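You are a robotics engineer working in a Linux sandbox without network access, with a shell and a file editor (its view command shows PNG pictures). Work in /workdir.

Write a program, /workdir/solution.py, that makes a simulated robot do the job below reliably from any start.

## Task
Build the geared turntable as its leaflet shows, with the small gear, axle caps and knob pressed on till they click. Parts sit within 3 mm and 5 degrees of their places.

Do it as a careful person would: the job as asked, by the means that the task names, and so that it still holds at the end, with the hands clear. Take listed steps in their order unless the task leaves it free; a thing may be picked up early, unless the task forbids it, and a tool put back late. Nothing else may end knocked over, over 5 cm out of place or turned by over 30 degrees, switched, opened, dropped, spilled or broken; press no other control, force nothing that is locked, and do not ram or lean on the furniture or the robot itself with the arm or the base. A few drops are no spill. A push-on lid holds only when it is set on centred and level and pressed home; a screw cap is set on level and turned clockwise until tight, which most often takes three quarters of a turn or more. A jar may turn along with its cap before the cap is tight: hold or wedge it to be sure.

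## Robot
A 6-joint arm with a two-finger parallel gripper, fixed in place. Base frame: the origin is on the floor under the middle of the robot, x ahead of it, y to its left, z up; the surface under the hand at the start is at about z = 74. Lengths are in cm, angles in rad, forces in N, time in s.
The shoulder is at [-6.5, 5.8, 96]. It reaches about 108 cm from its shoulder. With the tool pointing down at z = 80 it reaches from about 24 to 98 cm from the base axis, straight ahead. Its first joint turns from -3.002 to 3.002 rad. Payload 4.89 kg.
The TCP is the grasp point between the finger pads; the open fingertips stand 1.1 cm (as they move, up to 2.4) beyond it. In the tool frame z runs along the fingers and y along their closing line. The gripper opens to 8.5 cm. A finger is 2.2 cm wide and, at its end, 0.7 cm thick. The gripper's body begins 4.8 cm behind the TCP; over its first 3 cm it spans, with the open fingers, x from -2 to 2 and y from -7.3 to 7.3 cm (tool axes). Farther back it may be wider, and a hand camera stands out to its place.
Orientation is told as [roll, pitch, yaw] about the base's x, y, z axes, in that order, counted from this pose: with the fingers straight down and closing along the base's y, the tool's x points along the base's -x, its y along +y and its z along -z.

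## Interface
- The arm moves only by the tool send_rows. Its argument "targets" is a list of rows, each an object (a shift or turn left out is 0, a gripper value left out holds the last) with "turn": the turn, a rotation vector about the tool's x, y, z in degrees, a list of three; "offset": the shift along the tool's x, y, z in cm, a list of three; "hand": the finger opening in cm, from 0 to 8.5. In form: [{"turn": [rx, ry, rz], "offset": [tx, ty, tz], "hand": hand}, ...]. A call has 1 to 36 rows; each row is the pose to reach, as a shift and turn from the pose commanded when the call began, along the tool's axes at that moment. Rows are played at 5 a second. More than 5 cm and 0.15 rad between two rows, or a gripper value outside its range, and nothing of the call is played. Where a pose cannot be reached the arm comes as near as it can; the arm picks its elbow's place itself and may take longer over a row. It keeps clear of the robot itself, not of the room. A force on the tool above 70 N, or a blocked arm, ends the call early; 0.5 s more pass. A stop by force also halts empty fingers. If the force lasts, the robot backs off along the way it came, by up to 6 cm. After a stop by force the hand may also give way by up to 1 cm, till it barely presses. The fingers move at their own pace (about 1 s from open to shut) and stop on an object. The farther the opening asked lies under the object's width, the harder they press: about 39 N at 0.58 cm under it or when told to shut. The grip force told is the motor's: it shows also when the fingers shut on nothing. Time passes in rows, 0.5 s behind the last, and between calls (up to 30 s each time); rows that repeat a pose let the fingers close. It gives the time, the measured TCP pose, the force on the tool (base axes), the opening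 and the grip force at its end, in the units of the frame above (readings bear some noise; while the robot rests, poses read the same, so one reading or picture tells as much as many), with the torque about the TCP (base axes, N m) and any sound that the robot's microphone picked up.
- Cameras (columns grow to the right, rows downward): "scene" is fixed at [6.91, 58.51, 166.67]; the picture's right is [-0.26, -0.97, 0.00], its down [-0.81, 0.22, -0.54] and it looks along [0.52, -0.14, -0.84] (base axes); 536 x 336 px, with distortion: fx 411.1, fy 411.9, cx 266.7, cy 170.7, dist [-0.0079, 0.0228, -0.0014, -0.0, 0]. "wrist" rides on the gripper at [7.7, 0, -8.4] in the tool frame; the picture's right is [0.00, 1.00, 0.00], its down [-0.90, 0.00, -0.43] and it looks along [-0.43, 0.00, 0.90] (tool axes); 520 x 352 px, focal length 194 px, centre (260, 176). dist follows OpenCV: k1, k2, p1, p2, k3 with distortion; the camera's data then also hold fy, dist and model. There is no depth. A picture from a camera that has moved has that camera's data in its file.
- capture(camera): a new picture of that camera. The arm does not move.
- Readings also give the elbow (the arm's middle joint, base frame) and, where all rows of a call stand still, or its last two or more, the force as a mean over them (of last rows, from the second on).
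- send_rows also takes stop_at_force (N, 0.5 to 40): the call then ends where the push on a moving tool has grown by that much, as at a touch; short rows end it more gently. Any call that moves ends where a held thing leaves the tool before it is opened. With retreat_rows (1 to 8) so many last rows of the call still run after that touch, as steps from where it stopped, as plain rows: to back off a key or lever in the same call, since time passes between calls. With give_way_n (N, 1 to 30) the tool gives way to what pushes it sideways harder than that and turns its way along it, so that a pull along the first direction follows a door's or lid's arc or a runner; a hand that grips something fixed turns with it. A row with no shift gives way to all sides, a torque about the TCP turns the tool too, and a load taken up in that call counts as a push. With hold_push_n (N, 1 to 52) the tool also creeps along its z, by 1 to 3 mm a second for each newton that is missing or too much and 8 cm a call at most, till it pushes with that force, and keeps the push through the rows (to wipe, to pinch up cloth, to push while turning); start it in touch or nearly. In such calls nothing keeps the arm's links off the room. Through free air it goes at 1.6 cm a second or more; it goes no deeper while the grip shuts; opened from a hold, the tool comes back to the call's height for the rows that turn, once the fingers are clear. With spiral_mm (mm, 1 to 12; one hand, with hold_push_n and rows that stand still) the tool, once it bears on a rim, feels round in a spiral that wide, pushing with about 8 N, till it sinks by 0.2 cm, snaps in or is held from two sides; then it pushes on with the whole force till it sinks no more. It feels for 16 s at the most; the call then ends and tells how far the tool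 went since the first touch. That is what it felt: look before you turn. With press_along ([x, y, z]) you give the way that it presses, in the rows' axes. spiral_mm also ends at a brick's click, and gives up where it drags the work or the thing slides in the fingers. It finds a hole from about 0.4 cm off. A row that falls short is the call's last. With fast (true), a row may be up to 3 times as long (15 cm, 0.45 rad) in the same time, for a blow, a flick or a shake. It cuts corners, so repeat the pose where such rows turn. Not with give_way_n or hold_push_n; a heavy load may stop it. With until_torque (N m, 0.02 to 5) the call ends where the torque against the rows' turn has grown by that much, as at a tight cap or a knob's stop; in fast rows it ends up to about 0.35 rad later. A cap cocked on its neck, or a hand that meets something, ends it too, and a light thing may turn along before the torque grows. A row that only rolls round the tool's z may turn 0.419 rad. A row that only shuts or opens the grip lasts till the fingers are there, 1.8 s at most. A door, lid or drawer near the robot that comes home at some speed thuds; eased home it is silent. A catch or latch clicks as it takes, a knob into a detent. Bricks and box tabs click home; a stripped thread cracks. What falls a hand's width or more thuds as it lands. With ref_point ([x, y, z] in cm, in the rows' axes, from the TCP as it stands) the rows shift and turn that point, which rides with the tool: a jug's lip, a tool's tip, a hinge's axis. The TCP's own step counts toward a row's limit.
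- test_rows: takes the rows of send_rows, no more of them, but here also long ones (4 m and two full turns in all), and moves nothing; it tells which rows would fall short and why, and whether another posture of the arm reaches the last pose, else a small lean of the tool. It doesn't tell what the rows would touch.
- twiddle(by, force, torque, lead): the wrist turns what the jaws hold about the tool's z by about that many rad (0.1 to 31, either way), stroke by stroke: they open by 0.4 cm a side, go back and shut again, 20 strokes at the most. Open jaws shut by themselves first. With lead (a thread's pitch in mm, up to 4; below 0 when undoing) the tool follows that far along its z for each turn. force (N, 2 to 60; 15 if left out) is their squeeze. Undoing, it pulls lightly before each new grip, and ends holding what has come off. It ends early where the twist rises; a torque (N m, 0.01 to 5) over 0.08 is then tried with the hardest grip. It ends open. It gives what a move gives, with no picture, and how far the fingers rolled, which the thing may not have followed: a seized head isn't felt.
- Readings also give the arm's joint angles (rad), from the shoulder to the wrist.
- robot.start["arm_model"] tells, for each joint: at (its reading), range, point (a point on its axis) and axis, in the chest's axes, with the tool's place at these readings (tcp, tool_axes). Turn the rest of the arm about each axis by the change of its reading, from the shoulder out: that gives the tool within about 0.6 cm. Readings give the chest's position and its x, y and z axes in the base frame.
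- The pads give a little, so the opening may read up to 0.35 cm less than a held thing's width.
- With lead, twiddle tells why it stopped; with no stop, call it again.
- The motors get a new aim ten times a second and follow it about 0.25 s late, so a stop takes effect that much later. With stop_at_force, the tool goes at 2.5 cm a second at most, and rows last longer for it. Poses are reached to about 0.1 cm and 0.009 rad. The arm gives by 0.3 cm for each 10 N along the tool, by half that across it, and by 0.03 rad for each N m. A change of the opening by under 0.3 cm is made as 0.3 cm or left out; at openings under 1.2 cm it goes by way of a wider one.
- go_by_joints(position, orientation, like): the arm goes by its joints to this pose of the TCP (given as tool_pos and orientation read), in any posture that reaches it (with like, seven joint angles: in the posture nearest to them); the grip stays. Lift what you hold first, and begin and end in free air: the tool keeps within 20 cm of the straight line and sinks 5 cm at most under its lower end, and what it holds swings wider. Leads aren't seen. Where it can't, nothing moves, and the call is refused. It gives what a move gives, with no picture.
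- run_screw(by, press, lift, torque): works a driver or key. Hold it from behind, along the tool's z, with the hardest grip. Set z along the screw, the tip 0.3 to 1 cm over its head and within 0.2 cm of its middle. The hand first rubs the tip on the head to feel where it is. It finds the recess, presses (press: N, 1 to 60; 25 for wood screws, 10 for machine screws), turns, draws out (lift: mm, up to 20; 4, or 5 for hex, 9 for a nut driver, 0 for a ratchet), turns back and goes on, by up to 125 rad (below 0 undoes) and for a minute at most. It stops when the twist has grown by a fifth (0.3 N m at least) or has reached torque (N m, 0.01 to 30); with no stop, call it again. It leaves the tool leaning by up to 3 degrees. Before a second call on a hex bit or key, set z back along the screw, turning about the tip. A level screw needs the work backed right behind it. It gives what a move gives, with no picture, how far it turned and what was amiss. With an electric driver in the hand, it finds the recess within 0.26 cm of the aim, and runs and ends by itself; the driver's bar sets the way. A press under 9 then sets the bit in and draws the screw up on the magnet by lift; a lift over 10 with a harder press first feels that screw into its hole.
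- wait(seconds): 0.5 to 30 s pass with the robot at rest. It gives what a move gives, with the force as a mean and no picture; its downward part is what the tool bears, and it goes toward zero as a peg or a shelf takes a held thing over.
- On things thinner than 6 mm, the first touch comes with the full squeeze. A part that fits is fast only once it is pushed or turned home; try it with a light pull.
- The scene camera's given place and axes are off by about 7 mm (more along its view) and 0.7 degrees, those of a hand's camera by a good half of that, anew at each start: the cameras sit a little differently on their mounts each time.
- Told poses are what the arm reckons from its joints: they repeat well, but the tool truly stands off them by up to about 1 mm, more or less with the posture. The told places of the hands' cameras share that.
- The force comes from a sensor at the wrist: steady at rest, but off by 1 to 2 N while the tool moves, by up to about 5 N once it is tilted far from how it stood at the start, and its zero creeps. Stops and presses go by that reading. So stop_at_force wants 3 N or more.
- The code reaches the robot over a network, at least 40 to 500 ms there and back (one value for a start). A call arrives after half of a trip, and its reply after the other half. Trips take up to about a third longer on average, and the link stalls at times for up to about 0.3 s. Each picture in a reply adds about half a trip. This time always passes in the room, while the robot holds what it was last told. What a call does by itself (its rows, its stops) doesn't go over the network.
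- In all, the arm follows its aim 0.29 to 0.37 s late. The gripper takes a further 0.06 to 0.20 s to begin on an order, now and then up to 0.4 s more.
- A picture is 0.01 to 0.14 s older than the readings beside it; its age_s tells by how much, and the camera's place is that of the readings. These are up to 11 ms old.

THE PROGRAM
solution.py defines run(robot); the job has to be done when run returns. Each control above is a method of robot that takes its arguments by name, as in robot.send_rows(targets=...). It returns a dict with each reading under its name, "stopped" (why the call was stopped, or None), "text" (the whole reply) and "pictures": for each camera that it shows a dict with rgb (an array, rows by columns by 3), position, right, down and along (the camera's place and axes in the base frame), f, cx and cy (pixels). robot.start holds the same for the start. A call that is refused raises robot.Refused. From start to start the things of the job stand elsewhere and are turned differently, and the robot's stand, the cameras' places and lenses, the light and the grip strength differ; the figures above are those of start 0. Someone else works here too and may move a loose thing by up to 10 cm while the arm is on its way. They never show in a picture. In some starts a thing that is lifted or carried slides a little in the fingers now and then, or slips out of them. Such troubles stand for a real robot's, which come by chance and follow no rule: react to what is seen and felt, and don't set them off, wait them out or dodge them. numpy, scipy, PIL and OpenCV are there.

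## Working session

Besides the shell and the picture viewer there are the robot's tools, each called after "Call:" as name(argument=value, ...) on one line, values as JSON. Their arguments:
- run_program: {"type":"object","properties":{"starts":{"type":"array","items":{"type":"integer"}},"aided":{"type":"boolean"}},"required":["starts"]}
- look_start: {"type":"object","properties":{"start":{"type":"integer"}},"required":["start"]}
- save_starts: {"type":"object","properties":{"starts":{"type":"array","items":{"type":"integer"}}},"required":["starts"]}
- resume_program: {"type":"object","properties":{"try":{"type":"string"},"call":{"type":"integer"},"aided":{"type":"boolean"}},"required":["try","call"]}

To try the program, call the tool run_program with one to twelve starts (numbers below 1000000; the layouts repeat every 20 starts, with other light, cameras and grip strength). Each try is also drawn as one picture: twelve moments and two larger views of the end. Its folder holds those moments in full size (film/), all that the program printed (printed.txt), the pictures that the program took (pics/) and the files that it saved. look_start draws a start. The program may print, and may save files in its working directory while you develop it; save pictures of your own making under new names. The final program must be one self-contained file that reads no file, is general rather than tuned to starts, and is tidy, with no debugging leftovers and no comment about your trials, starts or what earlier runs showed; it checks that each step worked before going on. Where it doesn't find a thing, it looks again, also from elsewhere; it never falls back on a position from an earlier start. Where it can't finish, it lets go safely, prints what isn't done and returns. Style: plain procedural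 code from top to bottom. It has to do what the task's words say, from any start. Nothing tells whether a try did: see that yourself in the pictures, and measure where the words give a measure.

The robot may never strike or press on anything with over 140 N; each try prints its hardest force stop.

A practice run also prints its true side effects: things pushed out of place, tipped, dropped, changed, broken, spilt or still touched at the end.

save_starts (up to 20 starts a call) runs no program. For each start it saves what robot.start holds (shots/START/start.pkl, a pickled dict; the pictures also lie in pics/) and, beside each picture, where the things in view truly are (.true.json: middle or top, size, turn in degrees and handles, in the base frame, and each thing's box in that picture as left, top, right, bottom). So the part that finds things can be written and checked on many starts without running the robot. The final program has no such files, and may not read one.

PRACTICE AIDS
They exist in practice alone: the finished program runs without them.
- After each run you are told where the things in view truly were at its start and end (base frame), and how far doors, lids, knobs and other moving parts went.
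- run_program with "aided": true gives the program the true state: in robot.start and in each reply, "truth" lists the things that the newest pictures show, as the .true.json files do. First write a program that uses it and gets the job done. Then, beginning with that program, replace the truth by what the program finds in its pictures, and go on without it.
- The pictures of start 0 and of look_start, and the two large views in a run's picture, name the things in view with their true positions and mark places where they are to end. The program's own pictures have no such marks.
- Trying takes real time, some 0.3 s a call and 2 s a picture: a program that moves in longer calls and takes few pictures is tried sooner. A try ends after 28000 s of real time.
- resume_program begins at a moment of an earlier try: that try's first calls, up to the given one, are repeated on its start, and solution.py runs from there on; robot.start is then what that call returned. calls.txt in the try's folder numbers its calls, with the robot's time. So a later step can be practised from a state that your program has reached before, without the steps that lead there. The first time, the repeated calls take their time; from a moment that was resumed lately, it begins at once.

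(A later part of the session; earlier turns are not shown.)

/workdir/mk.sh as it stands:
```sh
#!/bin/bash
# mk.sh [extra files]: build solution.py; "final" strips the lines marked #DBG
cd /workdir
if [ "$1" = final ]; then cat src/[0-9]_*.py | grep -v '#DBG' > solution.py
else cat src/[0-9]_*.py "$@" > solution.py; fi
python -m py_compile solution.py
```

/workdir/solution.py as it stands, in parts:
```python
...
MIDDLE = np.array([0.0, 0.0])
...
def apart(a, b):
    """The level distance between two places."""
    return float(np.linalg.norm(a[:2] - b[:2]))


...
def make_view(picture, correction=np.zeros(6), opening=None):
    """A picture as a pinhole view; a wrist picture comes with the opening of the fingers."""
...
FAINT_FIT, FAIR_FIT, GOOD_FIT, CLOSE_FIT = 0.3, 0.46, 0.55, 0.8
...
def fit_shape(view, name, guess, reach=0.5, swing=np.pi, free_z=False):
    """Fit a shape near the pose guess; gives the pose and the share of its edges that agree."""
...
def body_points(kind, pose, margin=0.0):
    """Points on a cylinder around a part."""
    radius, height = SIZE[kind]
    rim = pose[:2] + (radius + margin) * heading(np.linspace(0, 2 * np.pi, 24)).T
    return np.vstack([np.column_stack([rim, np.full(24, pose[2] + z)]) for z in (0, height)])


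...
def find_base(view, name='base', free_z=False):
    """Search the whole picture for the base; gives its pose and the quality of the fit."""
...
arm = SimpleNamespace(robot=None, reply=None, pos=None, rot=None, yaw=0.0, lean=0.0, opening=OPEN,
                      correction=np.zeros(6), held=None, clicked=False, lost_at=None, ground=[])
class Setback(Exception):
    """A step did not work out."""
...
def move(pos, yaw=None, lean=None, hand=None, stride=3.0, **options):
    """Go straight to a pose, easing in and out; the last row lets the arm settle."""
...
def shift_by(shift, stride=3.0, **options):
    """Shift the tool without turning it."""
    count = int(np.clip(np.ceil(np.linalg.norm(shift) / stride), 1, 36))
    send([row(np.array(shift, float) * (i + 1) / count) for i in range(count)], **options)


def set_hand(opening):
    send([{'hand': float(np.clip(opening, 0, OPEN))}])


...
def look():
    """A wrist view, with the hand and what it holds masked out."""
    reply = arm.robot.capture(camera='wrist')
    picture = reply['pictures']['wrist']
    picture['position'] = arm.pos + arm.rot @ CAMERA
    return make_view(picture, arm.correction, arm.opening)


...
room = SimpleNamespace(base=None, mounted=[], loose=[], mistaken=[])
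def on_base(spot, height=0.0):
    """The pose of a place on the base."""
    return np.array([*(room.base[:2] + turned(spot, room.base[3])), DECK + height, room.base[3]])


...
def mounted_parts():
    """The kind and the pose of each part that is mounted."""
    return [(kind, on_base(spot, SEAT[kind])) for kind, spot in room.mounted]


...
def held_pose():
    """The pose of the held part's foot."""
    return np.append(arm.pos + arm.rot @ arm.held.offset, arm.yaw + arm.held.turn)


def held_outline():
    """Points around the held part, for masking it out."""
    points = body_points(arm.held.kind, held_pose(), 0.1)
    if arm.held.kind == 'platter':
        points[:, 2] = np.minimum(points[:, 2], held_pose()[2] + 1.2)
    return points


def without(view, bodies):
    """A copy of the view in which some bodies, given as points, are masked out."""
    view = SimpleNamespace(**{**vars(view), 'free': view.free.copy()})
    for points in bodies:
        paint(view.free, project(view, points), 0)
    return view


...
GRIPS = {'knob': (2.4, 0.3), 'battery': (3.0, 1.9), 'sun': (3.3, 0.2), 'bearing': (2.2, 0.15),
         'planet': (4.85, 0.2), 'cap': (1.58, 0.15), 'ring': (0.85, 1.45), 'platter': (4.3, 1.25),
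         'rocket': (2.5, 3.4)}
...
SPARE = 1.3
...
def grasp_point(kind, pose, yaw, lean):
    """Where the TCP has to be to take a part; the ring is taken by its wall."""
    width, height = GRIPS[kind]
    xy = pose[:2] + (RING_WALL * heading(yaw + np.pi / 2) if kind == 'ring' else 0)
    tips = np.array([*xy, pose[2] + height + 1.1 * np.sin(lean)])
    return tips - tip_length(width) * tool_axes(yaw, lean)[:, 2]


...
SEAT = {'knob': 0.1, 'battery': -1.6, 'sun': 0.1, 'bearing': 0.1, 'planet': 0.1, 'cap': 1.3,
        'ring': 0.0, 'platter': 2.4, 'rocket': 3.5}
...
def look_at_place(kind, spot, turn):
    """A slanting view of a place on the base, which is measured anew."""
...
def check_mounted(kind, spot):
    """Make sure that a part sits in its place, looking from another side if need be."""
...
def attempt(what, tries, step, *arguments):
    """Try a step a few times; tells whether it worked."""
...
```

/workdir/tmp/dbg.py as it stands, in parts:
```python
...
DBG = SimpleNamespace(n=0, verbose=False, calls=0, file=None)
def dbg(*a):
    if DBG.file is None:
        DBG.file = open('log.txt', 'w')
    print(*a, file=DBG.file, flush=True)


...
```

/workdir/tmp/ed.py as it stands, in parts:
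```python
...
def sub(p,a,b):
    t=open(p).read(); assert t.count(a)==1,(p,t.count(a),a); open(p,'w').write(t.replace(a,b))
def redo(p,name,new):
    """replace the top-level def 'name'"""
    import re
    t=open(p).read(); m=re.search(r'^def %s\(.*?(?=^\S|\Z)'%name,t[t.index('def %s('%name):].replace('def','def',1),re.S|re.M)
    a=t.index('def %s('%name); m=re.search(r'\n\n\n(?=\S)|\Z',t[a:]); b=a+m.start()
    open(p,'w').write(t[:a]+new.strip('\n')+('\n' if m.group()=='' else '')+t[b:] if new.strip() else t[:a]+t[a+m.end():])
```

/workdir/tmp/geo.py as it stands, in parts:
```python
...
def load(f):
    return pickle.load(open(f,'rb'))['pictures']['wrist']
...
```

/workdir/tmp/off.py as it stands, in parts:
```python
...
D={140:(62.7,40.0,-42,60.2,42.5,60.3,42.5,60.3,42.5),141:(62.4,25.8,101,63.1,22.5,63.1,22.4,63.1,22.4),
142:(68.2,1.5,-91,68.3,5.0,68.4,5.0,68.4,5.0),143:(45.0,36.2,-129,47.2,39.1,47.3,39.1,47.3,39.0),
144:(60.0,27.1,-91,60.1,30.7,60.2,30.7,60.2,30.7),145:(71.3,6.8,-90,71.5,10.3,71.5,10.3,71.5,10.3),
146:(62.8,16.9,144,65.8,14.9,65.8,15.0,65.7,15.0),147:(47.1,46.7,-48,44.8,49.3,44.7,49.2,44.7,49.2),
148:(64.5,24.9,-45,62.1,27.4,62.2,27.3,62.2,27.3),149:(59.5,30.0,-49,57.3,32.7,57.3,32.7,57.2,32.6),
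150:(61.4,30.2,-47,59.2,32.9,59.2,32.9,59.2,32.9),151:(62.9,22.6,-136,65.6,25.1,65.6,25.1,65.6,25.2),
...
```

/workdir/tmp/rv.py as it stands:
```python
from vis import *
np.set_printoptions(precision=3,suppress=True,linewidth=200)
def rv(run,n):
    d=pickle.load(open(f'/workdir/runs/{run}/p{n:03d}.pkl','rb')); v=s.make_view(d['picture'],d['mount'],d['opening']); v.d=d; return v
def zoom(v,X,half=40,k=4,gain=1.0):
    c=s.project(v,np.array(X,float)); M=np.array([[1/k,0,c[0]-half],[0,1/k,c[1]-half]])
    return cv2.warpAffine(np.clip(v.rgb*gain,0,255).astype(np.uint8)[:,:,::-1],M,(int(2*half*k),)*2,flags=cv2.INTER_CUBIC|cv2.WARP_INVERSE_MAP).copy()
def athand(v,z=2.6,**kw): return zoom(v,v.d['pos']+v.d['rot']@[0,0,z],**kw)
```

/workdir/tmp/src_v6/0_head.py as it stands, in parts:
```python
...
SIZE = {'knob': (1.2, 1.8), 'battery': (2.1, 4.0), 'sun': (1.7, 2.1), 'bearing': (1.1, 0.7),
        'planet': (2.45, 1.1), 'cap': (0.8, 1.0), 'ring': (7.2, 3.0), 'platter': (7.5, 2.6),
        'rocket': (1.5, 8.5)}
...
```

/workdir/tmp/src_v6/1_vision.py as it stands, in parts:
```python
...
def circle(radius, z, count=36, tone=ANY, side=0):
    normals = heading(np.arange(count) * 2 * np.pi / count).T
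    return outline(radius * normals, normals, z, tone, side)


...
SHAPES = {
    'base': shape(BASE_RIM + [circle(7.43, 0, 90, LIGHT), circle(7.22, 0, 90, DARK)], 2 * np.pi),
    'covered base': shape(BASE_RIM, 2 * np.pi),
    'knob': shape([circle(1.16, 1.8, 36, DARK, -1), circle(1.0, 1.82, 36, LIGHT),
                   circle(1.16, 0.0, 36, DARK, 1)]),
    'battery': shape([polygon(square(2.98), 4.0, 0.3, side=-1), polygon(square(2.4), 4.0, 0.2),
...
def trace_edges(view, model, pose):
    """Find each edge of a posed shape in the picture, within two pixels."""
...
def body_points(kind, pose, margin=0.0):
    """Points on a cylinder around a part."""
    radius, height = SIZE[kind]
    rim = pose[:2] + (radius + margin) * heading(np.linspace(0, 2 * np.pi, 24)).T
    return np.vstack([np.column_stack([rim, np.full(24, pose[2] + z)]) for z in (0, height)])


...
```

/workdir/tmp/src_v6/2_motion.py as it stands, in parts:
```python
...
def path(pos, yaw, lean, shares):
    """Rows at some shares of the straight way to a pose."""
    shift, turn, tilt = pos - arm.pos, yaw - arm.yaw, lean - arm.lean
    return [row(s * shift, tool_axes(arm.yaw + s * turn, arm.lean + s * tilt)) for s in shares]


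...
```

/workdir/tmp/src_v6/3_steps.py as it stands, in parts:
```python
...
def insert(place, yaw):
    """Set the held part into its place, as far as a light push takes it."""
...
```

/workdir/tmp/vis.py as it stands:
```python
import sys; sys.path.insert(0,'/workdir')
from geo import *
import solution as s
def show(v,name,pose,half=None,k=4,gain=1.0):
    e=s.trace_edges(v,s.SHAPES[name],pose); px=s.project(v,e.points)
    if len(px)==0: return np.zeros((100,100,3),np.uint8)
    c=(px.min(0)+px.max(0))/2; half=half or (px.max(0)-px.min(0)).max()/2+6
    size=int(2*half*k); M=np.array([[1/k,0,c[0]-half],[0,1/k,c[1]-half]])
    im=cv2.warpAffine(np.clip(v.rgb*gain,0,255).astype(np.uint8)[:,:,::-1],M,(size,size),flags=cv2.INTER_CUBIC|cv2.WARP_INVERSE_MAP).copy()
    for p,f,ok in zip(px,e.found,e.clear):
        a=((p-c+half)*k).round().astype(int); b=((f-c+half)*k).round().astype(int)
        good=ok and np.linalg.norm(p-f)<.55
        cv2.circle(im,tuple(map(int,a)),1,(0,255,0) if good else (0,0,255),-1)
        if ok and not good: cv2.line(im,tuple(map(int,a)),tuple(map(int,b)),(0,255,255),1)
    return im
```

```bash
cd /workdir && cp -r src tmp/src_v6b && cat tmp/ed.py && python - <<'EOF'
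import sys; sys.path.insert(0,'tmp')
from ed import *
sub(V,'''    """Points on a cylinder around a part."""
    radius, height = SIZE[kind]
''','''    """Points on a cylinder around a part; the platter's hub is left out."""
    radius, height = SIZE[kind][0], 1.3 if kind == 'platter' else SIZE[kind][1]
''')
EOF
grep -n "held_outline" -A7 src/3_steps.py | head -40; sed -n '/^def check_mounted/,$p' src/3_steps.py
```

```text
V,M,S,H='/workdir/src/1_vision.py','/workdir/src/2_motion.py','/workdir/src/3_steps.py','/workdir/src/0_head.py'
def sub(p,a,b):
    t=open(p).read(); assert t.count(a)==1,(p,t.count(a),a); open(p,'w').write(t.replace(a,b))
def redo(p,name,new):
    """replace the top-level def 'name'"""
    import re
    t=open(p).read(); m=re.search(r'^def %s\(.*?(?=^\S|\Z)'%name,t[t.index('def %s('%name):].replace('def','def',1),re.S|re.M)
    a=t.index('def %s('%name); m=re.search(r'\n\n\n(?=\S)|\Z',t[a:]); b=a+m.start()
    open(p,'w').write(t[:a]+new.strip('\n')+('\n' if m.group()=='' else '')+t[b:] if new.strip() else t[:a]+t[a+m.end():])
46:def held_outline():
47-    """Points around the held part, for masking it out."""
48-    points = body_points(arm.held.kind, held_pose(), 0.1)
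49-    if arm.held.kind == 'platter':
50-        points[:, 2] = np.minimum(points[:, 2], held_pose()[2] + 1.2)
51-    return points
52-
53-
--
666:        view = without(view, [] if kind == 'ring' else [held_outline()])
667-        if sight_base(view) and (beyond, height) == first:
668-            return view
669-    raise Setback('the base is not to be seen')
670-
671-
672-def tooth_direction(view, kind, spot):
673-    """The direction of a tooth of a mounted gear, and how well the gear was seen."""
def check_mounted(kind, spot):
    """Make sure that a part sits in its place, looking from another side if need be."""
    large = kind in ('ring', 'platter')
    for turn in (0.0, 1.3, 1.3):
        view = look_at_place(kind, spot, turn)
        place = on_base(spot, SEAT[kind])
        pose, quality = fit_shape(view, kind, place, reach=0.6)
        dbg(' CHECK', kind, pose - place, quality)  #DBG
        log_truth(kind, place)  #DBG
        if quality > (FAINT_FIT if large else 0.48) and apart(pose, place) < (0.8 if large else 0.35):
            room.mounted.append((kind, spot))
            return
    arm.lost_at = place[:3]
    raise Setback('it is not seen in its place')


def set_in(kind, spot):
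    """Fetch a part, set it into its place and let go; gives its pose."""
    fetch(kind)
    view = hover(spot, mounting_yaw(spot))
    place = on_base(spot, SEAT[kind])
    yaw = mounting_yaw(spot, *required_turn(view, spot))
    if abs(yaw - arm.yaw) > 0.3:
        carry_to([*place[:2], CRUISE], yaw)
    insert(place, yaw)
    pose, arm.held = held_pose(), None
    set_hand(arm.opening + 1.0)
    return pose


def mount(kind, spot):
    """One step of the leaflet; a part that an earlier attempt left on its pin is only pressed home."""
    foot = None
    if kind in PRESS_FITS and arm.lost_at is not None and apart(arm.lost_at, on_base(spot)) < 3.0:
        foot = pose_on_pin(kind, spot)
    if foot is None:
        foot = set_in(kind, spot)
    if kind in PRESS_FITS:
        press_home(kind, foot)
    check_mounted(kind, spot)
    arm.lost_at = None


# ---------------------------------------------------------------------------------------------
# The job.
# ---------------------------------------------------------------------------------------------
STEPS = ([('knob', KNOB_SHAFT), ('battery', BAY), ('sun', MIDDLE)]
         + [(kind, axle) for kind in ('bearing', 'planet', 'cap') for axle in AXLES]
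         + [('ring', MIDDLE), ('platter', MIDDLE), ('rocket', MIDDLE)])


def free_hand():
    """Stand whatever is held on the table, rise and look what has changed."""
    for _ in range(3):
        try:
            if arm.held:
                put_down(arm.lean)
            move([*arm.pos[:2], max(arm.pos[2], CRUISE + 7.0)], stride=2.0)
            if room.base is not None and arm.lost_at is None:
                scan(look())
            return
        except (Setback, arm.robot.Refused) as reason:
            print(f'Freeing the hand: {reason}')


def attempt(what, tries, step, *arguments):
    """Try a step a few times; tells whether it worked."""
    for _ in range(tries):
        try:
            step(*arguments)
            return True
        except (Setback, arm.robot.Refused) as reason:
            print(f'{what}: {reason}')
            dbg('SETBACK', what, reason)  #DBG
            free_hand()
    return False


def survey_kit():
    """Find the base, calibrate the wrist camera on it and list the loose parts."""
    search_base()
    arm.ground += list(base_points(room.base)[:4, :2])
    calibrate()
    survey(50)


def run(robot):
    arm.robot = robot
    note(robot.start)
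    arm.ground = [arm.pos[:2]]
    if not attempt('base', 5, survey_kit):
        print('Not done: the base was not found, nothing is built.')
        return
    for number, (kind, spot) in enumerate(STEPS):
        if not attempt(kind, 14, mount, kind, spot):
            print('Not done:', ', '.join(kind for kind, _ in STEPS[number:]))
            return
    shift_by([0, 0, 8.0])
    print('The turntable is built.')
```

```bash
cd /workdir && python - <<'EOF'
import sys; sys.path.insert(0,'tmp')
from ed import *
sub(V,"1.3 if kind == 'platter'","1.2 if kind == 'platter'")
redo(S,'held_outline','')
sub(S,"[held_outline()])","[body_points(kind, held_pose(), 0.1)])")
sub(S,'''    check_mounted(kind, spot)
    arm.lost_at = None

''','''    check_mounted(kind, spot)
    arm.lost_at = None


def off_axis(view):
    """The platter's offset from the axis that the rim of the base gives; None if either is not seen."""
    platter, seen = fit_shape(view, 'platter', on_base(MIDDLE, SEAT['platter']), reach=0.6)
    view = without(view, [body_points(*part, 0.15) for part in mounted_parts()])
    base, quality = fit_shape(view, 'covered base', room.base, reach=0.6, swing=0.03)
    dbg(' OFF AXIS', platter[:2] - base[:2], seen, quality)  #DBG
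    return platter[:2] - base[:2] if min(seen, quality) > GOOD_FIT else None


def measure_stack():
    """The platter's offset from the axis, looking from another side if need be."""
    for turn in (0.0, 1.3, 1.3):
        offset = off_axis(look_at_place('rocket', MIDDLE, turn))
        if offset is not None:
            return offset
    raise Setback('the base is not to be seen')


def draw_stack(offset):
    """Take hold of the mounted rocket and shift it, and the discs with it, until the offset is gone."""
    pos = grasp_point('rocket', on_base(MIDDLE, SEAT['rocket']), arm.yaw, 0.0)
    above, opening = np.append(pos[:2], arm.pos[2]), GRIPS['rocket'][0] + SPARE
    move(above, lean=0.0, hand=opening)
    shift_by(pos - arm.pos, stride=0.5, stop_at_force=4)
    if not arm.reply['stopped']:
        set_hand(0)
        for _ in range(3):
            shift_by([*-offset, 0], stop_at_force=5)
            offset = None if arm.reply['stopped'] else off_axis(look())
            if offset is None or np.linalg.norm(offset) < 0.08:
                break
        set_hand(opening)
    move([*arm.pos[:2], above[2]], stride=2.0)


def centre_stack():
    """Ring and platter have some play on the gears: bring them onto the axis of the base."""
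    offset = measure_stack()
    if np.linalg.norm(offset) > 0.1:
        draw_stack(offset)
        offset = measure_stack()
    if np.linalg.norm(offset) > 0.16:
        raise Setback('it lies off the axis')

''')
sub(S,'''    shift_by([0, 0, 8.0])
    print('The turntable is built.')''','''    centred = attempt('platter', 5, centre_stack)
    shift_by([0, 0, 8.0])
    print('The turntable is built.' if centred else 'Not done: the platter is not centred on the base.')''')
EOF
./mk.sh tmp/dbg.py
cat > tmp/off4.py <<'EOF'
"""off4.py RUN..: offset of platter and rocket from the base axis in each try's last wrist picture."""
import sys; sys.path.insert(0,'/workdir')
import glob, os, json, numpy as np, solution as s
from PIL import Image
for d in sorted(sum([glob.glob(f'runs/{r}_start*') for r in sys.argv[1:]],[])):
    f=sorted(glob.glob(d+'/pics/*wrist.png'),key=lambda p:int(os.path.basename(p).split('_')[0]))[-1]
    p=json.load(open(f[:-3]+'json')); p['rgb']=np.asarray(Image.open(f).convert('RGB'))
    v=s.make_view(p,np.zeros(6),3.8)
    b,q=s.find_base(v,'covered base',free_z=True)
    pl,qp=s.fit_shape(v,'platter',b+[0,0,2.4,0],reach=1.0,free_z=True)
    w=s.without(v,[s.body_points('platter',pl,0.2),s.body_points('ring',pl-[0,0,2.4,0],0.2)])
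    b,q=s.fit_shape(w,'covered base',b,reach=.5,swing=.02,free_z=True)
    pl,qp=s.fit_shape(v,'platter',b+[0,0,2.4,0],reach=0.6); ro,qr=s.fit_shape(v,'rocket',pl+[0,0,1.1,0],reach=0.3)
    print(d[5:],'platter %.2f rocket %.2f'%(s.apart(pl,b),s.apart(ro,b)),'q %.2f %.2f %.2f z %.2f'%(q,qp,qr,b[2]))
EOF
python tmp/off4.py 031 042
```

```text
031_start140 platter 0.48 rocket 1.00 q 0.69 0.19 0.30 z 77.50
031_start141 platter 0.12 rocket 0.13 q 1.00 1.00 0.62 z 77.74
031_start142 platter 0.49 rocket 1.12 q 0.45 0.18 0.17 z 77.67
031_start143 platter 0.62 rocket 0.64 q 0.39 0.13 0.00 z 78.26
031_start144 platter 0.63 rocket 0.53 q 0.25 0.18 0.24 z 77.81
031_start145 platter 0.60 rocket 1.09 q 0.65 0.15 0.14 z 77.40
031_start146 platter 0.73 rocket 0.51 q 0.55 0.16 0.00 z 77.50
031_start147 platter 0.70 rocket 0.87 q 0.52 0.11 0.20 z 78.01
031_start148 platter 0.49 rocket 0.87 q 0.70 0.11 0.00 z 77.86
031_start149 platter 0.77 rocket 1.24 q 0.45 0.12 0.24 z 77.34
042_start150 platter 0.59 rocket 0.83 q 0.69 0.09 0.00 z 78.15
042_start151 platter 0.23 rocket 0.32 q 0.96 1.00 0.82 z 78.01
042_start152 platter 0.20 rocket 0.16 q 1.00 1.00 0.75 z 78.26
042_start153 platter 0.90 rocket 0.90 q 0.41 0.12 0.00 z 78.19
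042_start154 platter 0.75 rocket 0.26 q 0.63 0.17 0.16 z 78.19
042_start155 platter 0.57 rocket 0.74 q 0.67 0.16 0.12 z 77.15
042_start156 platter 0.67 rocket 1.18 q 0.65 0.16 0.19 z 77.19
042_start157 platter 0.94 rocket 1.13 q 0.61 0.12 0.00 z 77.31
042_start158 platter 0.88 rocket 0.96 q 0.62 0.09 0.09 z 77.49
042_start159 platter 0.59 rocket 0.14 q 0.72 0.18 0.00 z 77.48
```

```bash
cd /workdir && python - <<'EOF'
t=open('tmp/off4.py').read()
t=t.replace("from PIL import Image\n","from PIL import Image\nexec(open('tmp/off.py').read().split('for s,v')[0])\n")
t=t.replace("""    b,q=s.find_base(v,'covered base',free_z=True)
    pl,qp=s.fit_shape(v,'platter',b+[0,0,2.4,0],reach=1.0,free_z=True)
""","""    x,y,a=D[int(d.split('start')[1])][:3]; a=np.radians(a); b=np.array([x-3.5*np.cos(a),y-3.5*np.sin(a),s.DECK,a])
    pl,qp=max([s.fit_shape(v,'platter',b+[0,0,2.4+h,0],reach=1.0,free_z=True) for h in (0,.4,-.4,.8,-.8)],key=lambda f:f[1])
    b=pl-[0,0,2.4,0]
""")
open('tmp/off4.py','w').write(t)
EOF
python tmp/off4.py 031 042
```

```text
031_start140 platter 0.21 rocket 0.24 q 1.00 1.00 0.69 z 77.48
031_start141 platter 0.12 rocket 0.13 q 1.00 1.00 0.68 z 77.75
031_start142 platter 0.12 rocket 0.09 q 0.99 1.00 0.69 z 78.41
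031_start143 platter 0.19 rocket 0.20 q 0.98 1.00 0.79 z 78.28
031_start144 platter 0.11 rocket 0.14 q 0.99 1.00 0.79 z 78.74
031_start145 platter 0.22 rocket 0.20 q 0.98 1.00 0.67 z 77.51
031_start146 platter 0.16 rocket 0.11 q 0.97 0.95 0.63 z 77.50
031_start147 platter 0.08 rocket 0.06 q 0.98 1.00 0.72 z 77.96
031_start148 platter 0.16 rocket 0.20 q 0.99 0.99 0.81 z 77.85
031_start149 platter 0.08 rocket 0.11 q 0.99 1.00 0.79 z 76.66
042_start150 platter 0.16 rocket 0.12 q 1.00 1.00 0.75 z 78.13
042_start151 platter 0.25 rocket 0.33 q 0.93 1.00 0.82 z 78.02
042_start152 platter 0.20 rocket 0.16 q 1.00 1.00 0.75 z 78.27
042_start153 platter 0.26 rocket 0.25 q 0.98 1.00 0.83 z 78.25
042_start154 platter 0.13 rocket 0.18 q 1.00 1.00 0.74 z 78.20
042_start155 platter 0.12 rocket 0.08 q 1.00 1.00 0.67 z 77.18
042_start156 platter 0.10 rocket 0.13 q 1.00 0.98 0.81 z 77.18
042_start157 platter 0.26 rocket 0.31 q 0.98 1.00 0.65 z 77.38
042_start158 platter 0.25 rocket 0.36 q 0.98 1.00 0.67 z 77.61
042_start159 platter 0.22 rocket 0.29 q 0.96 1.00 0.74 z 77.55
```

Call:
run_program(starts=[153,157,159,21,1046,1043], aided=true)

```text
start 153: the program ran to its end; ended at 1072 s after 466 calls; force stops 0; side effects: none; picture: runs/043_start153/film.png
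truly, at the start (base frame, cm): turntable base middle [59.3, -7.4, 76.8], turned 148.0 degrees; battery middle [77.8, -9.4, 76.0], turned 110.0 degrees; axle bearing middle [74.7, 22.3, 74.3], turned 114.0 degrees; planet gear middle [57.0, 15.3, 74.5], turned 106.0 degrees; axle bearing middle [72.0, 17.3, 74.3], turned -19.0 degrees; planet gear middle [94.5, -4.5, 74.5], turned 166.0 degrees; axle bearing middle [88.3, 27.4, 74.3], turned -29.0 degrees; planet gear middle [86.9, 10.4, 74.5], turned 43.0 degrees; ring gear middle [66.5, -39.8, 75.5], turned 17.0 degrees; platter middle [88.5, -25.9, 75.3], turned -101.0 degrees; model rocket middle [75.7, 11.1, 78.2], turned -145.0 degrees; axle cap middle [80.9, 31.6, 74.5], turned -64.0 degrees; axle cap middle [67.6, 12.5, 74.5], turned -145.0 degrees; small gear middle [80.3, -0.1, 75.0], turned -124.0 degrees; speed knob middle [76.5, -18.2, 74.9], turned 64.0 degrees
truly, at the end (base frame, cm): turntable base middle [59.2, -7.4, 76.8], turned 147.0 degrees; battery middle [50.4, -5.8, 78.0], turned 56.0 degrees; ring gear middle [62.2, -9.4, 79.1], turned 38.0 degrees; platter middle [62.1, -9.3, 81.3], turned -93.0 degrees; model rocket middle [62.1, -9.3, 85.4], turned -163.0 degrees; speed knob middle [54.7, 0.9, 78.7], turned 79.0 degrees
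planet: it is not seen in its place
ring: it slid between the fingers
The turntable is built.

start 157: the program ran to its end; ended at 731 s after 388 calls; force stops 0; side effects: none; picture: runs/043_start157/film.png
truly, at the start (base frame, cm): turntable base middle [30.0, -50.2, 76.8], turned -21.0 degrees; battery middle [37.5, -70.3, 76.0], turned 69.0 degrees; axle bearing middle [81.4, -39.3, 74.3], turned -19.0 degrees; planet gear middle [77.5, -50.8, 74.5], turned -41.0 degrees; axle bearing middle [48.2, -39.6, 74.3], turned -173.0 degrees; planet gear middle [58.8, -44.6, 74.5], turned -48.0 degrees; axle bearing middle [63.0, -67.4, 74.3], turned -91.0 degrees; planet gear middle [57.9, -55.2, 74.5], turned -4.0 degrees; ring gear middle [12.9, -71.2, 75.5], turned -24.0 degrees; platter middle [51.0, -74.3, 75.3], turned -131.0 degrees; model rocket middle [74.1, -40.5, 78.2], turned -148.0 degrees; axle cap middle [68.6, -44.2, 74.5], turned 109.0 degrees; axle cap middle [54.4, -37.5, 74.5], turned -175.0 degrees; axle cap middle [54.5, -49.1, 74.5], turned -161.0 degrees; small gear middle [66.8, -28.2, 75.0], turned -94.0 degrees; speed knob middle [43.3, -41.2, 74.9], turned 31.0 degrees
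truly, at the end (base frame, cm): turntable base middle [30.0, -50.3, 76.8], turned -21.0 degrees; battery middle [38.9, -50.1, 78.0], turned 68.0 degrees; ring gear middle [26.8, -49.0, 79.1], turned -10.0 degrees; platter middle [26.7, -49.0, 81.3], turned -140.0 degrees; model rocket middle [26.6, -48.9, 85.4], turned 176.0 degrees; speed knob middle [36.0, -57.6, 78.7], turned 3.0 degrees
bearing: it does not stand where it was seen
The turntable is built.

start 159: the program ran to its end; ended at 760 s after 384 calls; force stops 0; side effects: none; picture: runs/043_start159/film.png
truly, at the start (base frame, cm): turntable base middle [56.5, 23.8, 76.8], turned 52.0 degrees; battery middle [75.2, 21.7, 76.0], turned 12.0 degrees; axle bearing middle [32.4, 60.1, 74.3], turned 159.0 degrees; planet gear middle [42.1, 54.0, 74.5], turned 34.0 degrees; axle bearing middle [55.8, 42.9, 74.3], turned -104.0 degrees; planet gear middle [65.4, 47.9, 74.5], turned 131.0 degrees; axle bearing middle [45.0, 41.8, 74.3], turned -176.0 degrees; planet gear middle [63.0, 57.2, 74.5], turned 87.0 degrees; ring gear middle [95.7, 27.6, 75.5], turned 89.0 degrees; platter middle [81.1, 42.3, 75.3], turned -52.0 degrees; model rocket middle [39.4, 35.1, 78.2], turned -61.0 degrees; axle cap middle [52.5, 73.6, 74.5], turned -121.0 degrees; axle cap middle [40.2, 47.4, 74.5], turned -87.0 degrees; axle cap middle [34.8, 72.6, 74.5], turned -134.0 degrees; small gear middle [23.2, 35.4, 75.0], turned -106.0 degrees; speed knob middle [44.9, 29.7, 74.9], turned 30.0 degrees
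truly, at the end (base frame, cm): turntable base middle [56.6, 23.9, 76.8], turned 52.0 degrees; battery middle [59.0, 32.5, 78.0], turned 53.0 degrees; ring gear middle [54.6, 21.1, 79.1], turned 41.0 degrees; platter middle [54.5, 21.1, 81.3], turned -58.0 degrees; model rocket middle [54.5, 21.1, 85.4], turned -84.0 degrees; speed knob middle [65.4, 27.6, 78.7], turned 13.0 degrees
knob: it does not stand where it was seen
The turntable is built.

start 21: the program ran to its end; ended at 850 s after 435 calls; force stops 0; side effects: none; picture: runs/043_start21/film.png
truly, at the start (base frame, cm): turntable base middle [62.3, 25.8, 76.8], turned 101.0 degrees; battery middle [97.3, 30.0, 76.0], turned -157.0 degrees; axle bearing middle [45.7, 73.8, 74.3], turned 34.0 degrees; planet gear middle [65.9, 49.1, 74.5], turned 127.0 degrees; axle bearing middle [38.1, 44.4, 74.3], turned -132.0 degrees; planet gear middle [42.8, 57.2, 74.5], turned 53.0 degrees; axle bearing middle [43.9, 45.9, 74.3], turned 120.0 degrees; planet gear middle [49.5, 67.7, 74.5], turned -154.0 degrees; ring gear middle [82.9, 2.4, 75.5], turned 15.0 degrees; platter middle [80.8, 41.1, 75.3], turned -135.0 degrees; model rocket middle [64.0, 64.6, 78.2], turned 10.0 degrees; axle cap middle [31.5, 33.0, 74.5], turned -44.0 degrees; axle cap middle [52.8, 62.1, 74.5], turned 58.0 degrees; axle cap middle [47.4, 54.4, 74.5], turned 146.0 degrees; small gear middle [70.3, 54.5, 75.0], turned -120.0 degrees; speed knob middle [71.3, 9.3, 74.9], turned 88.0 degrees
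truly, at the end (base frame, cm): turntable base middle [62.2, 25.8, 76.8], turned 102.0 degrees; battery middle [57.2, 33.2, 78.0], turned -169.0 degrees; ring gear middle [62.9, 22.3, 79.1], turned 68.0 degrees; platter middle [62.9, 22.4, 81.3], turned -143.0 degrees; model rocket middle [62.8, 22.4, 85.4], turned -16.0 degrees; speed knob middle [65.0, 34.9, 78.7], turned 109.0 degrees
bearing: it slipped out of the fingers
planet: it slid between the fingers
The turntable is built.

start 1046: the program ran to its end; ended at 730 s after 378 calls; force stops 0; side effects: none; picture: runs/043_start1046/film.png
truly, at the start (base frame, cm): turntable base middle [62.9, 17.0, 76.8], turned 143.0 degrees; battery middle [85.9, 16.4, 76.0], turned -158.0 degrees; axle bearing middle [32.3, 30.3, 74.3], turned 140.0 degrees; planet gear middle [54.6, 40.3, 74.5], turned 104.0 degrees; axle bearing middle [72.7, 42.8, 74.3], turned -51.0 degrees; planet gear middle [48.8, 31.9, 74.5], turned -130.0 degrees; axle bearing middle [44.7, 51.5, 74.3], turned -98.0 degrees; planet gear middle [49.5, 61.3, 74.5], turned -99.0 degrees; ring gear middle [83.8, -5.8, 75.5], turned 100.0 degrees; platter middle [81.4, 30.8, 75.3], turned -155.0 degrees; model rocket middle [52.5, 51.1, 78.2], turned 178.0 degrees; axle cap middle [34.1, 24.2, 74.5], turned 91.0 degrees; axle cap middle [41.5, 58.3, 74.5], turned -133.0 degrees; small gear middle [67.6, 51.5, 75.0], turned 171.0 degrees; speed knob middle [65.9, 35.4, 74.9], turned 55.0 degrees
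truly, at the end (base frame, cm): turntable base middle [62.8, 17.0, 76.8], turned 143.0 degrees; battery middle [54.2, 19.2, 78.0], turned -127.0 degrees; ring gear middle [65.7, 14.8, 79.1], turned 117.0 degrees; platter middle [65.6, 14.9, 81.3], turned -163.0 degrees; model rocket middle [65.6, 15.0, 85.4], turned 146.0 degrees; speed knob middle [58.9, 25.7, 78.7], turned 51.0 degrees
knob: it does not stand where it was seen
The turntable is built.

start 1043: the program ran to its end; ended at 961 s after 445 calls; force stops 0; side effects: none; picture: runs/043_start1043/film.png
truly, at the start (base frame, cm): turntable base middle [44.9, 36.3, 76.8], turned -129.0 degrees; battery middle [71.3, 12.1, 76.0], turned -113.0 degrees; axle bearing middle [26.0, 40.8, 74.3], turned -79.0 degrees; planet gear middle [54.0, 52.6, 74.5], turned 45.0 degrees; axle bearing middle [64.2, 30.7, 74.3], turned 134.0 degrees; planet gear middle [40.2, 58.0, 74.5], turned -66.0 degrees; axle bearing middle [32.1, 73.7, 74.3], turned 27.0 degrees; planet gear middle [38.0, 68.2, 74.5], turned 142.0 degrees; ring gear middle [94.2, 25.7, 75.5], turned 61.0 degrees; platter middle [76.7, 40.4, 75.3], turned 130.0 degrees; model rocket middle [55.4, 23.3, 78.2], turned 120.0 degrees; axle cap middle [54.3, 71.2, 74.5], turned -7.0 degrees; axle cap middle [28.3, 30.2, 74.5], turned -156.0 degrees; axle cap middle [20.9, 45.5, 74.5], turned 77.0 degrees; small gear middle [35.3, 52.9, 75.0], turned 105.0 degrees; speed knob middle [84.8, 11.8, 74.9], turned -20.0 degrees
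truly, at the end (base frame, cm): turntable base middle [45.0, 36.3, 76.8], turned -129.0 degrees; battery middle [42.4, 27.7, 78.0], turned -39.0 degrees; ring gear middle [47.3, 39.1, 79.1], turned 69.0 degrees; platter middle [47.4, 39.2, 81.3], turned 143.0 degrees; model rocket middle [47.4, 39.3, 85.4], turned 140.0 degrees; speed knob middle [36.2, 32.8, 78.7], turned 19.0 degrees
cap: it does not stand where it was seen
platter: it lies off the axis
platter: it lies off the axis
platter: it lies off the axis
platter: it lies off the axis
platter: it lies off the axis
Not done: the platter is not centred on the base.
```

```bash
cd /workdir; for s in 153 157 159 21 1046; do echo "== $s"; sed -n '/CHECK rocket/,$p' runs/043_start$s/log.txt | grep "OFF AXIS"; done; echo == 1043; sed -n '/CHECK rocket/,$p' runs/043_start1043/log.txt | cut -c1-200 | head -90
```

```text
== 153
 OFF AXIS [ 0.164 -0.117] 1.0 1.0
 OFF AXIS [ 0.069 -0.091] 0.9186991869918699 0.9787234042553191
 OFF AXIS [0.026 0.004] 0.9186991869918699 1.0
 OFF AXIS [0.015 0.015] 0.9935483870967742 0.9795918367346939
== 157
 OFF AXIS [ 0.078 -0.13 ] 1.0 1.0
 OFF AXIS [ 0.065 -0.071] 0.9333333333333333 0.9705882352941176
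 OFF AXIS [0.005 0.025] 0.9333333333333333 0.9565217391304348
 OFF AXIS [-0.01   0.038] 1.0 0.9876543209876543
== 159
 OFF AXIS [0.109 0.061] 1.0 0.9659090909090909
 OFF AXIS [0.019 0.007] 0.926829268292683 1.0
 OFF AXIS [0.019 0.007] 1.0 0.9886363636363636
== 21
 OFF AXIS [ 0.223 -0.019] 1.0 0.9789473684210527
 OFF AXIS [0.077 0.049] 0.9344262295081968 0.9178082191780822
 OFF AXIS [-0.07  -0.003] 0.9262295081967213 0.9452054794520548
 OFF AXIS [-0.058 -0.008] 1.0 1.0
== 1046
 OFF AXIS [ 0.069 -0.246] 1.0 0.9552238805970149
 OFF AXIS [ 0.003 -0.033] 0.9193548387096774 0.9692307692307692
 OFF AXIS [ 0.003 -0.049] 1.0 0.9710144927536232
== 1043
 CHECK rocket [ 0.013 -0.036  0.     0.   ] 0.6578947368421053
 TRUE [(array([0.03, 0.01]), 138.0, 0, np.float64(0.0), 85.4)]
   . 851.1 [50.32, 41.79, 93.63] [0.0, 0.003, 0.755] F [0.1, -0.6, -0.2] T [0.07, -0.03, 0.01] w 3.31 0.1 
   picture 90 call 367
 base [ 0.03 -0.03  2.4   0.  ] 0.9934640522875817
 OFF AXIS [0.195 0.102] 0.9934640522875817 0.9791666666666666
   . 853.3 [47.41, 39.17, 93.59] [-0.002, -0.007, 0.756] F [0.2, -0.1, -1.5] T [-0.01, 0.02, 0.02] w 3.84 0.1 
   . 857.0 [47.34, 38.93, 86.94] [-0.002, -0.005, 0.756] F [0.6, -0.7, -0.4] T [0.08, 0.07, 0.04] w 3.84 0.2 
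   . 858.8 [47.35, 38.93, 86.97] [-0.002, -0.005, 0.756] F [1.0, -0.9, 0.2] T [0.13, 0.12, 0.03] w 2.4 44.1 {'mean force': [0.65, -0.84, -0.11]}
   . 860.0 [47.23, 38.85, 86.95] [-0.002, -0.007, 0.756] F [1.0, 0.0, 2.9] T [0.13, 0.0, 0.03] w 2.4 44.2 
   picture 91 call 372
 OFF AXIS [-0.102 -0.249] 0.9274193548387096 0.925
   . 861.7 [47.26, 39.11, 86.95] [-0.002, -0.004, 0.755] F [-0.3, -1.5, 2.1] T [-0.01, 0.05, 0.04] w 2.4 43.9 
   picture 92 call 374
 OFF AXIS [-0.22  -0.311] 0.9206349206349206 0.926829268292683
   . 863.6 [47.3, 39.17, 86.94] [-0.002, -0.005, 0.755] F [0.0, -1.3, -0.3] T [0.05, 0.07, 0.03] w 2.4 44.0 {'stopped': 'stopped in row 1: the force on the tool changed by as much as was asked; the co
   . 865.2 [47.3, 39.17, 86.95] [-0.002, -0.005, 0.755] F [0.3, -1.1, -0.7] T [0.13, 0.01, 0.03] w 3.84 0.1 {'mean force': [0.32, -1.09, -0.52]}
   . 867.2 [47.33, 39.15, 93.58] [-0.002, -0.005, 0.755] F [0.4, -0.5, -0.8] T [0.06, 0.02, 0.02] w 3.84 0.0 
   . 868.9 [50.29, 41.88, 93.59] [-0.002, -0.004, 0.755] F [0.2, -0.9, -0.5] T [0.11, 0.02, 0.04] w 3.84 0.1 
   picture 93 call 379
 base [-0.04   0.128  2.4    0.   ] 1.0
 OFF AXIS [0.168 0.191] 1.0 0.9565217391304348
SETBACK platter it lies off the axis
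   . 870.9 [50.29, 41.86, 93.59] [-0.002, -0.005, 0.755] F [0.5, -0.6, -0.9] T [0.07, 0.05, 0.02] w 3.84 0.0 
   picture 94 call 381
MAP 
   . 873.2 [50.3, 41.85, 93.59] [0.009, 0.002, 0.756] F [0.3, -0.5, -0.7] T [0.05, 0.02, 0.02] w 3.84 0.0 
   picture 95 call 383
 base [ 0.    -0.043  2.4    0.   ] 1.0
 OFF AXIS [0.147 0.185] 1.0 0.9791666666666666
   . 875.5 [47.34, 39.16, 93.63] [0.0, 0.003, 0.755] F [1.0, -0.5, -0.3] T [0.06, 0.11, 0.01] w 3.84 0.1 
   . 879.2 [47.36, 39.18, 86.94] [0.0, 0.003, 0.755] F [0.3, -0.5, -0.3] T [0.05, 0.01, 0.03] w 3.84 0.1 
   . 881.0 [47.36, 39.18, 86.96] [0.0, 0.003, 0.755] F [0.3, -0.6, -0.2] T [0.05, 0.01, 0.03] w 2.4 43.6 {'mean force': [0.34, -0.63, -0.13]}
   . 882.2 [47.25, 39.02, 86.97] [0.0, 0.003, 0.755] F [0.2, 0.7, 2.4] T [0.09, -0.02, 0.03] w 2.4 43.6 
   picture 96 call 388
 OFF AXIS [-0.082 -0.141] 0.92 0.95
   . 883.9 [47.34, 39.15, 86.97] [0.0, 0.003, 0.755] F [0.2, -1.3, 2.2] T [0.05, 0.02, 0.03] w 2.4 43.9 
   picture 97 call 390
 OFF AXIS [-0.146 -0.196] 0.9206349206349206 0.9487179487179487
   . 885.9 [47.38, 39.2, 86.94] [0.0, 0.005, 0.755] F [0.4, -0.7, -0.7] T [0.05, 0.1, 0.0] w 2.4 44.0 {'stopped': 'stopped in row 1: the force on the tool changed by as much as was asked; the commande
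   . 887.5 [47.38, 39.2, 86.94] [0.0, 0.005, 0.755] F [0.9, -0.6, -0.9] T [0.07, 0.12, 0.0] w 3.84 0.0 {'mean force': [0.54, -0.57, -0.74]}
   . 889.5 [47.35, 39.17, 93.56] [0.0, 0.005, 0.755] F [0.2, -0.3, -1.3] T [0.02, 0.01, -0.01] w 3.84 0.0 
   . 891.1 [50.28, 41.97, 93.57] [-0.002, -0.003, 0.756] F [0.2, -1.2, -1.1] T [0.13, 0.02, 0.02] w 3.84 0.1 
   picture 98 call 395
 base [0.004 0.025 2.4   0.   ] 0.9934640522875817
 OFF AXIS [0.149 0.174] 1.0 1.0
SETBACK platter it lies off the axis
   . 893.0 [50.27, 41.95, 93.56] [-0.002, -0.003, 0.756] F [0.3, -1.4, -0.8] T [0.16, 0.03, 0.03] w 3.84 0.0 
   picture 99 call 397
MAP 
   . 895.3 [50.27, 41.95, 93.56] [-0.002, -0.003, 0.756] F [0.1, -1.2, -0.9] T [0.14, -0.01, 0.02] w 3.84 0.1 
   picture 100 call 399
 base [-0.005 -0.016  2.4    0.   ] 1.0
 OFF AXIS [0.151 0.182] 0.9934640522875817 0.9777777777777777
   . 897.5 [47.34, 39.08, 93.61] [0.0, 0.005, 0.756] F [0.5, 0.2, -1.2] T [-0.03, 0.07, 0.02] w 3.84 0.0 
   . 901.3 [47.39, 39.19, 86.96] [0.0, 0.005, 0.756] F [0.7, -0.6, -0.8] T [0.05, 0.07, 0.02] w 3.84 0.1 
   . 903.1 [47.38, 39.19, 86.97] [0.0, 0.005, 0.756] F [0.5, -0.6, -0.3] T [0.05, 0.04, 0.03] w 2.4 43.8 {'mean force': [0.49, -0.64, -0.29]}
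   . 904.3 [47.21, 39.06, 86.96] [0.0, 0.004, 0.756] F [0.2, -0.6, -0.7] T [0.07, -0.03, 0.03] w 2.4 43.8 
   picture 101 call 404
 OFF AXIS [-0.204 -0.174] 0.9193548387096774 0.9285714285714286
   . 906.0 [47.42, 39.18, 86.96] [0.0, 0.009, 0.756] F [-1.0, -1.8, -0.5] T [0.02, 0.07, 0.04] w 2.4 43.8 
   picture 102 call 406
 OFF AXIS [-0.182 -0.209] 0.9274193548387096 0.926829268292683
   . 908.1 [47.43, 39.2, 86.97] [-0.002, 0.011, 0.756] F [-1.1, -2.0, -1.0] T [0.07, 0.09, 0.03] w 2.4 43.3 {'stopped': 'stopped in row 1: the force on the tool changed by as much as was asked; the co
   . 909.7 [47.43, 39.19, 86.98] [0.005, 0.0, 0.756] F [0.4, -0.2, -0.7] T [0.01, 0.04, 0.03] w 3.84 0.1 {'mean force': [0.1, -0.71, -0.8]}
   . 911.7 [47.49, 39.23, 93.51] [-0.003, 0.002, 0.756] F [0.7, -0.5, -1.5] T [0.07, 0.07, 0.0] w 3.84 0.0 
   . 913.3 [50.21, 41.92, 93.65] [-0.003, 0.004, 0.756] F [0.6, -0.4, -1.2] T [0.05, 0.05, 0.04] w 3.84 0.1 
   picture 103 call 411
 base [0.017 0.04  2.4   0.   ] 0.9935064935064936
 OFF AXIS [0.154 0.186] 0.9935064935064936 0.9583333333333334
SETBACK platter it lies off the axis
   . 915.3 [50.22, 41.89, 93.65] [0.005, 0.0, 0.756] F [0.3, -1.0, -1.0] T [0.13, 0.02, 0.03] w 3.84 0.1 
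   picture 104 call 413
MAP 
   . 917.6 [50.29, 41.94, 93.63] [-0.004, 0.002, 0.756] F [0.1, -0.8, -0.8] T [0.1, -0.01, 0.02] w 3.84 0.0 
   picture 105 call 415
 base [-0.016 -0.039  2.4    0.   ] 1.0
 OFF AXIS [0.152 0.184] 1.0 1.0
   . 919.7 [47.39, 39.15, 93.6] [0.005, 0.0, 0.756] F [0.7, 0.3, -0.3] T [-0.05, 0.09, 0.02] w 3.84 0.0 
   . 923.5 [47.38, 39.17, 86.95] [0.005, 0.0, 0.756] F [0.6, -0.4, -0.4] T [0.02, 0.06, 0.02] w 3.84 0.0 
   . 925.3 [47.37, 39.17, 86.96] [0.005, 0.0, 0.756] F [0.7, -0.7, -0.2] T [0.07, 0.08, 0.03] w 2.4 44.2 {'mean force': [0.63, -0.55, -0.4]}
   . 926.4 [47.24, 38.99, 86.96] [0.005, 0.0, 0.756] F [0.8, -0.6, -1.1] T [0.13, 0.1, 0.02] w 2.4 44.1 
   picture 106 call 420
 OFF AXIS [-0.158 -0.246] 0.92 0.975
   . 928.3 [47.39, 39.15, 86.96] [0.004, 0.002, 0.756] F [0.1, -1.1, -0.5] T [0.06, 0.01, 0.01] w 2.4 43.9 
   picture 107 call 422
 OFF AXIS [-0.277 -0.371] 0.9206349206349206 0.8780487804878049
   . 930.3 [47.4, 39.2, 86.97] [0.005, 0.002, 0.756] F [0.2, -0.8, -0.4] T [0.02, 0.11, 0.05] w 2.4 43.7 {'stopped': 'stopped in row 1: the force on the tool changed by as much as was asked; the comma
   . 931.8 [47.4, 39.2, 86.97] [0.005, 0.002, 0.756] F [0.3, -0.1, -0.3] T [0.01, 0.02, 0.04] w 3.84 0.0 {'mean force': [0.49, -0.17, -0.39]}
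   . 933.8 [47.31, 39.24, 93.59] [-0.003, 0.004, 0.756] F [0.7, -0.1, -1.3] T [0.01, 0.07, 0.01] w 3.84 0.0 
```

```bash
cd /workdir && cat > tmp/t_off.py <<'EOF'
import sys; sys.path.insert(0,'tmp')
from rv import *
ims=[]
for n in (95,96):
    v=rv('043_start1043',n); s.room.base=v.d['base']; s.room.mounted=v.d['mounted']
    w=s.without(v,[s.body_points(*p,0.15) for p in s.mounted_parts()])
    b,q=s.fit_shape(w,'covered base',s.room.base,reach=0.6,swing=0.03)
    e=s.trace_edges(w,s.SHAPES['covered base'],b); print(n,b-s.room.base,q,len(e.points),e.clear.sum())
    im=v.rgb.astype(np.uint8)[:,:,::-1].copy()
    for p,ok in zip(e.found,e.clear): cv2.circle(im,tuple(map(int,p)),2,(0,255,0) if ok else (0,0,255),-1)
    ims.append(im)
cv2.imwrite('tmp/t_off.png',np.hstack(ims))
EOF
python tmp/t_off.py
```

```text
95 [-0.154 -0.234  0.    -0.001] 0.9777777777777777 45 45
96 [ 0.008  0.072  0.    -0.   ] 0.95 40 40
```

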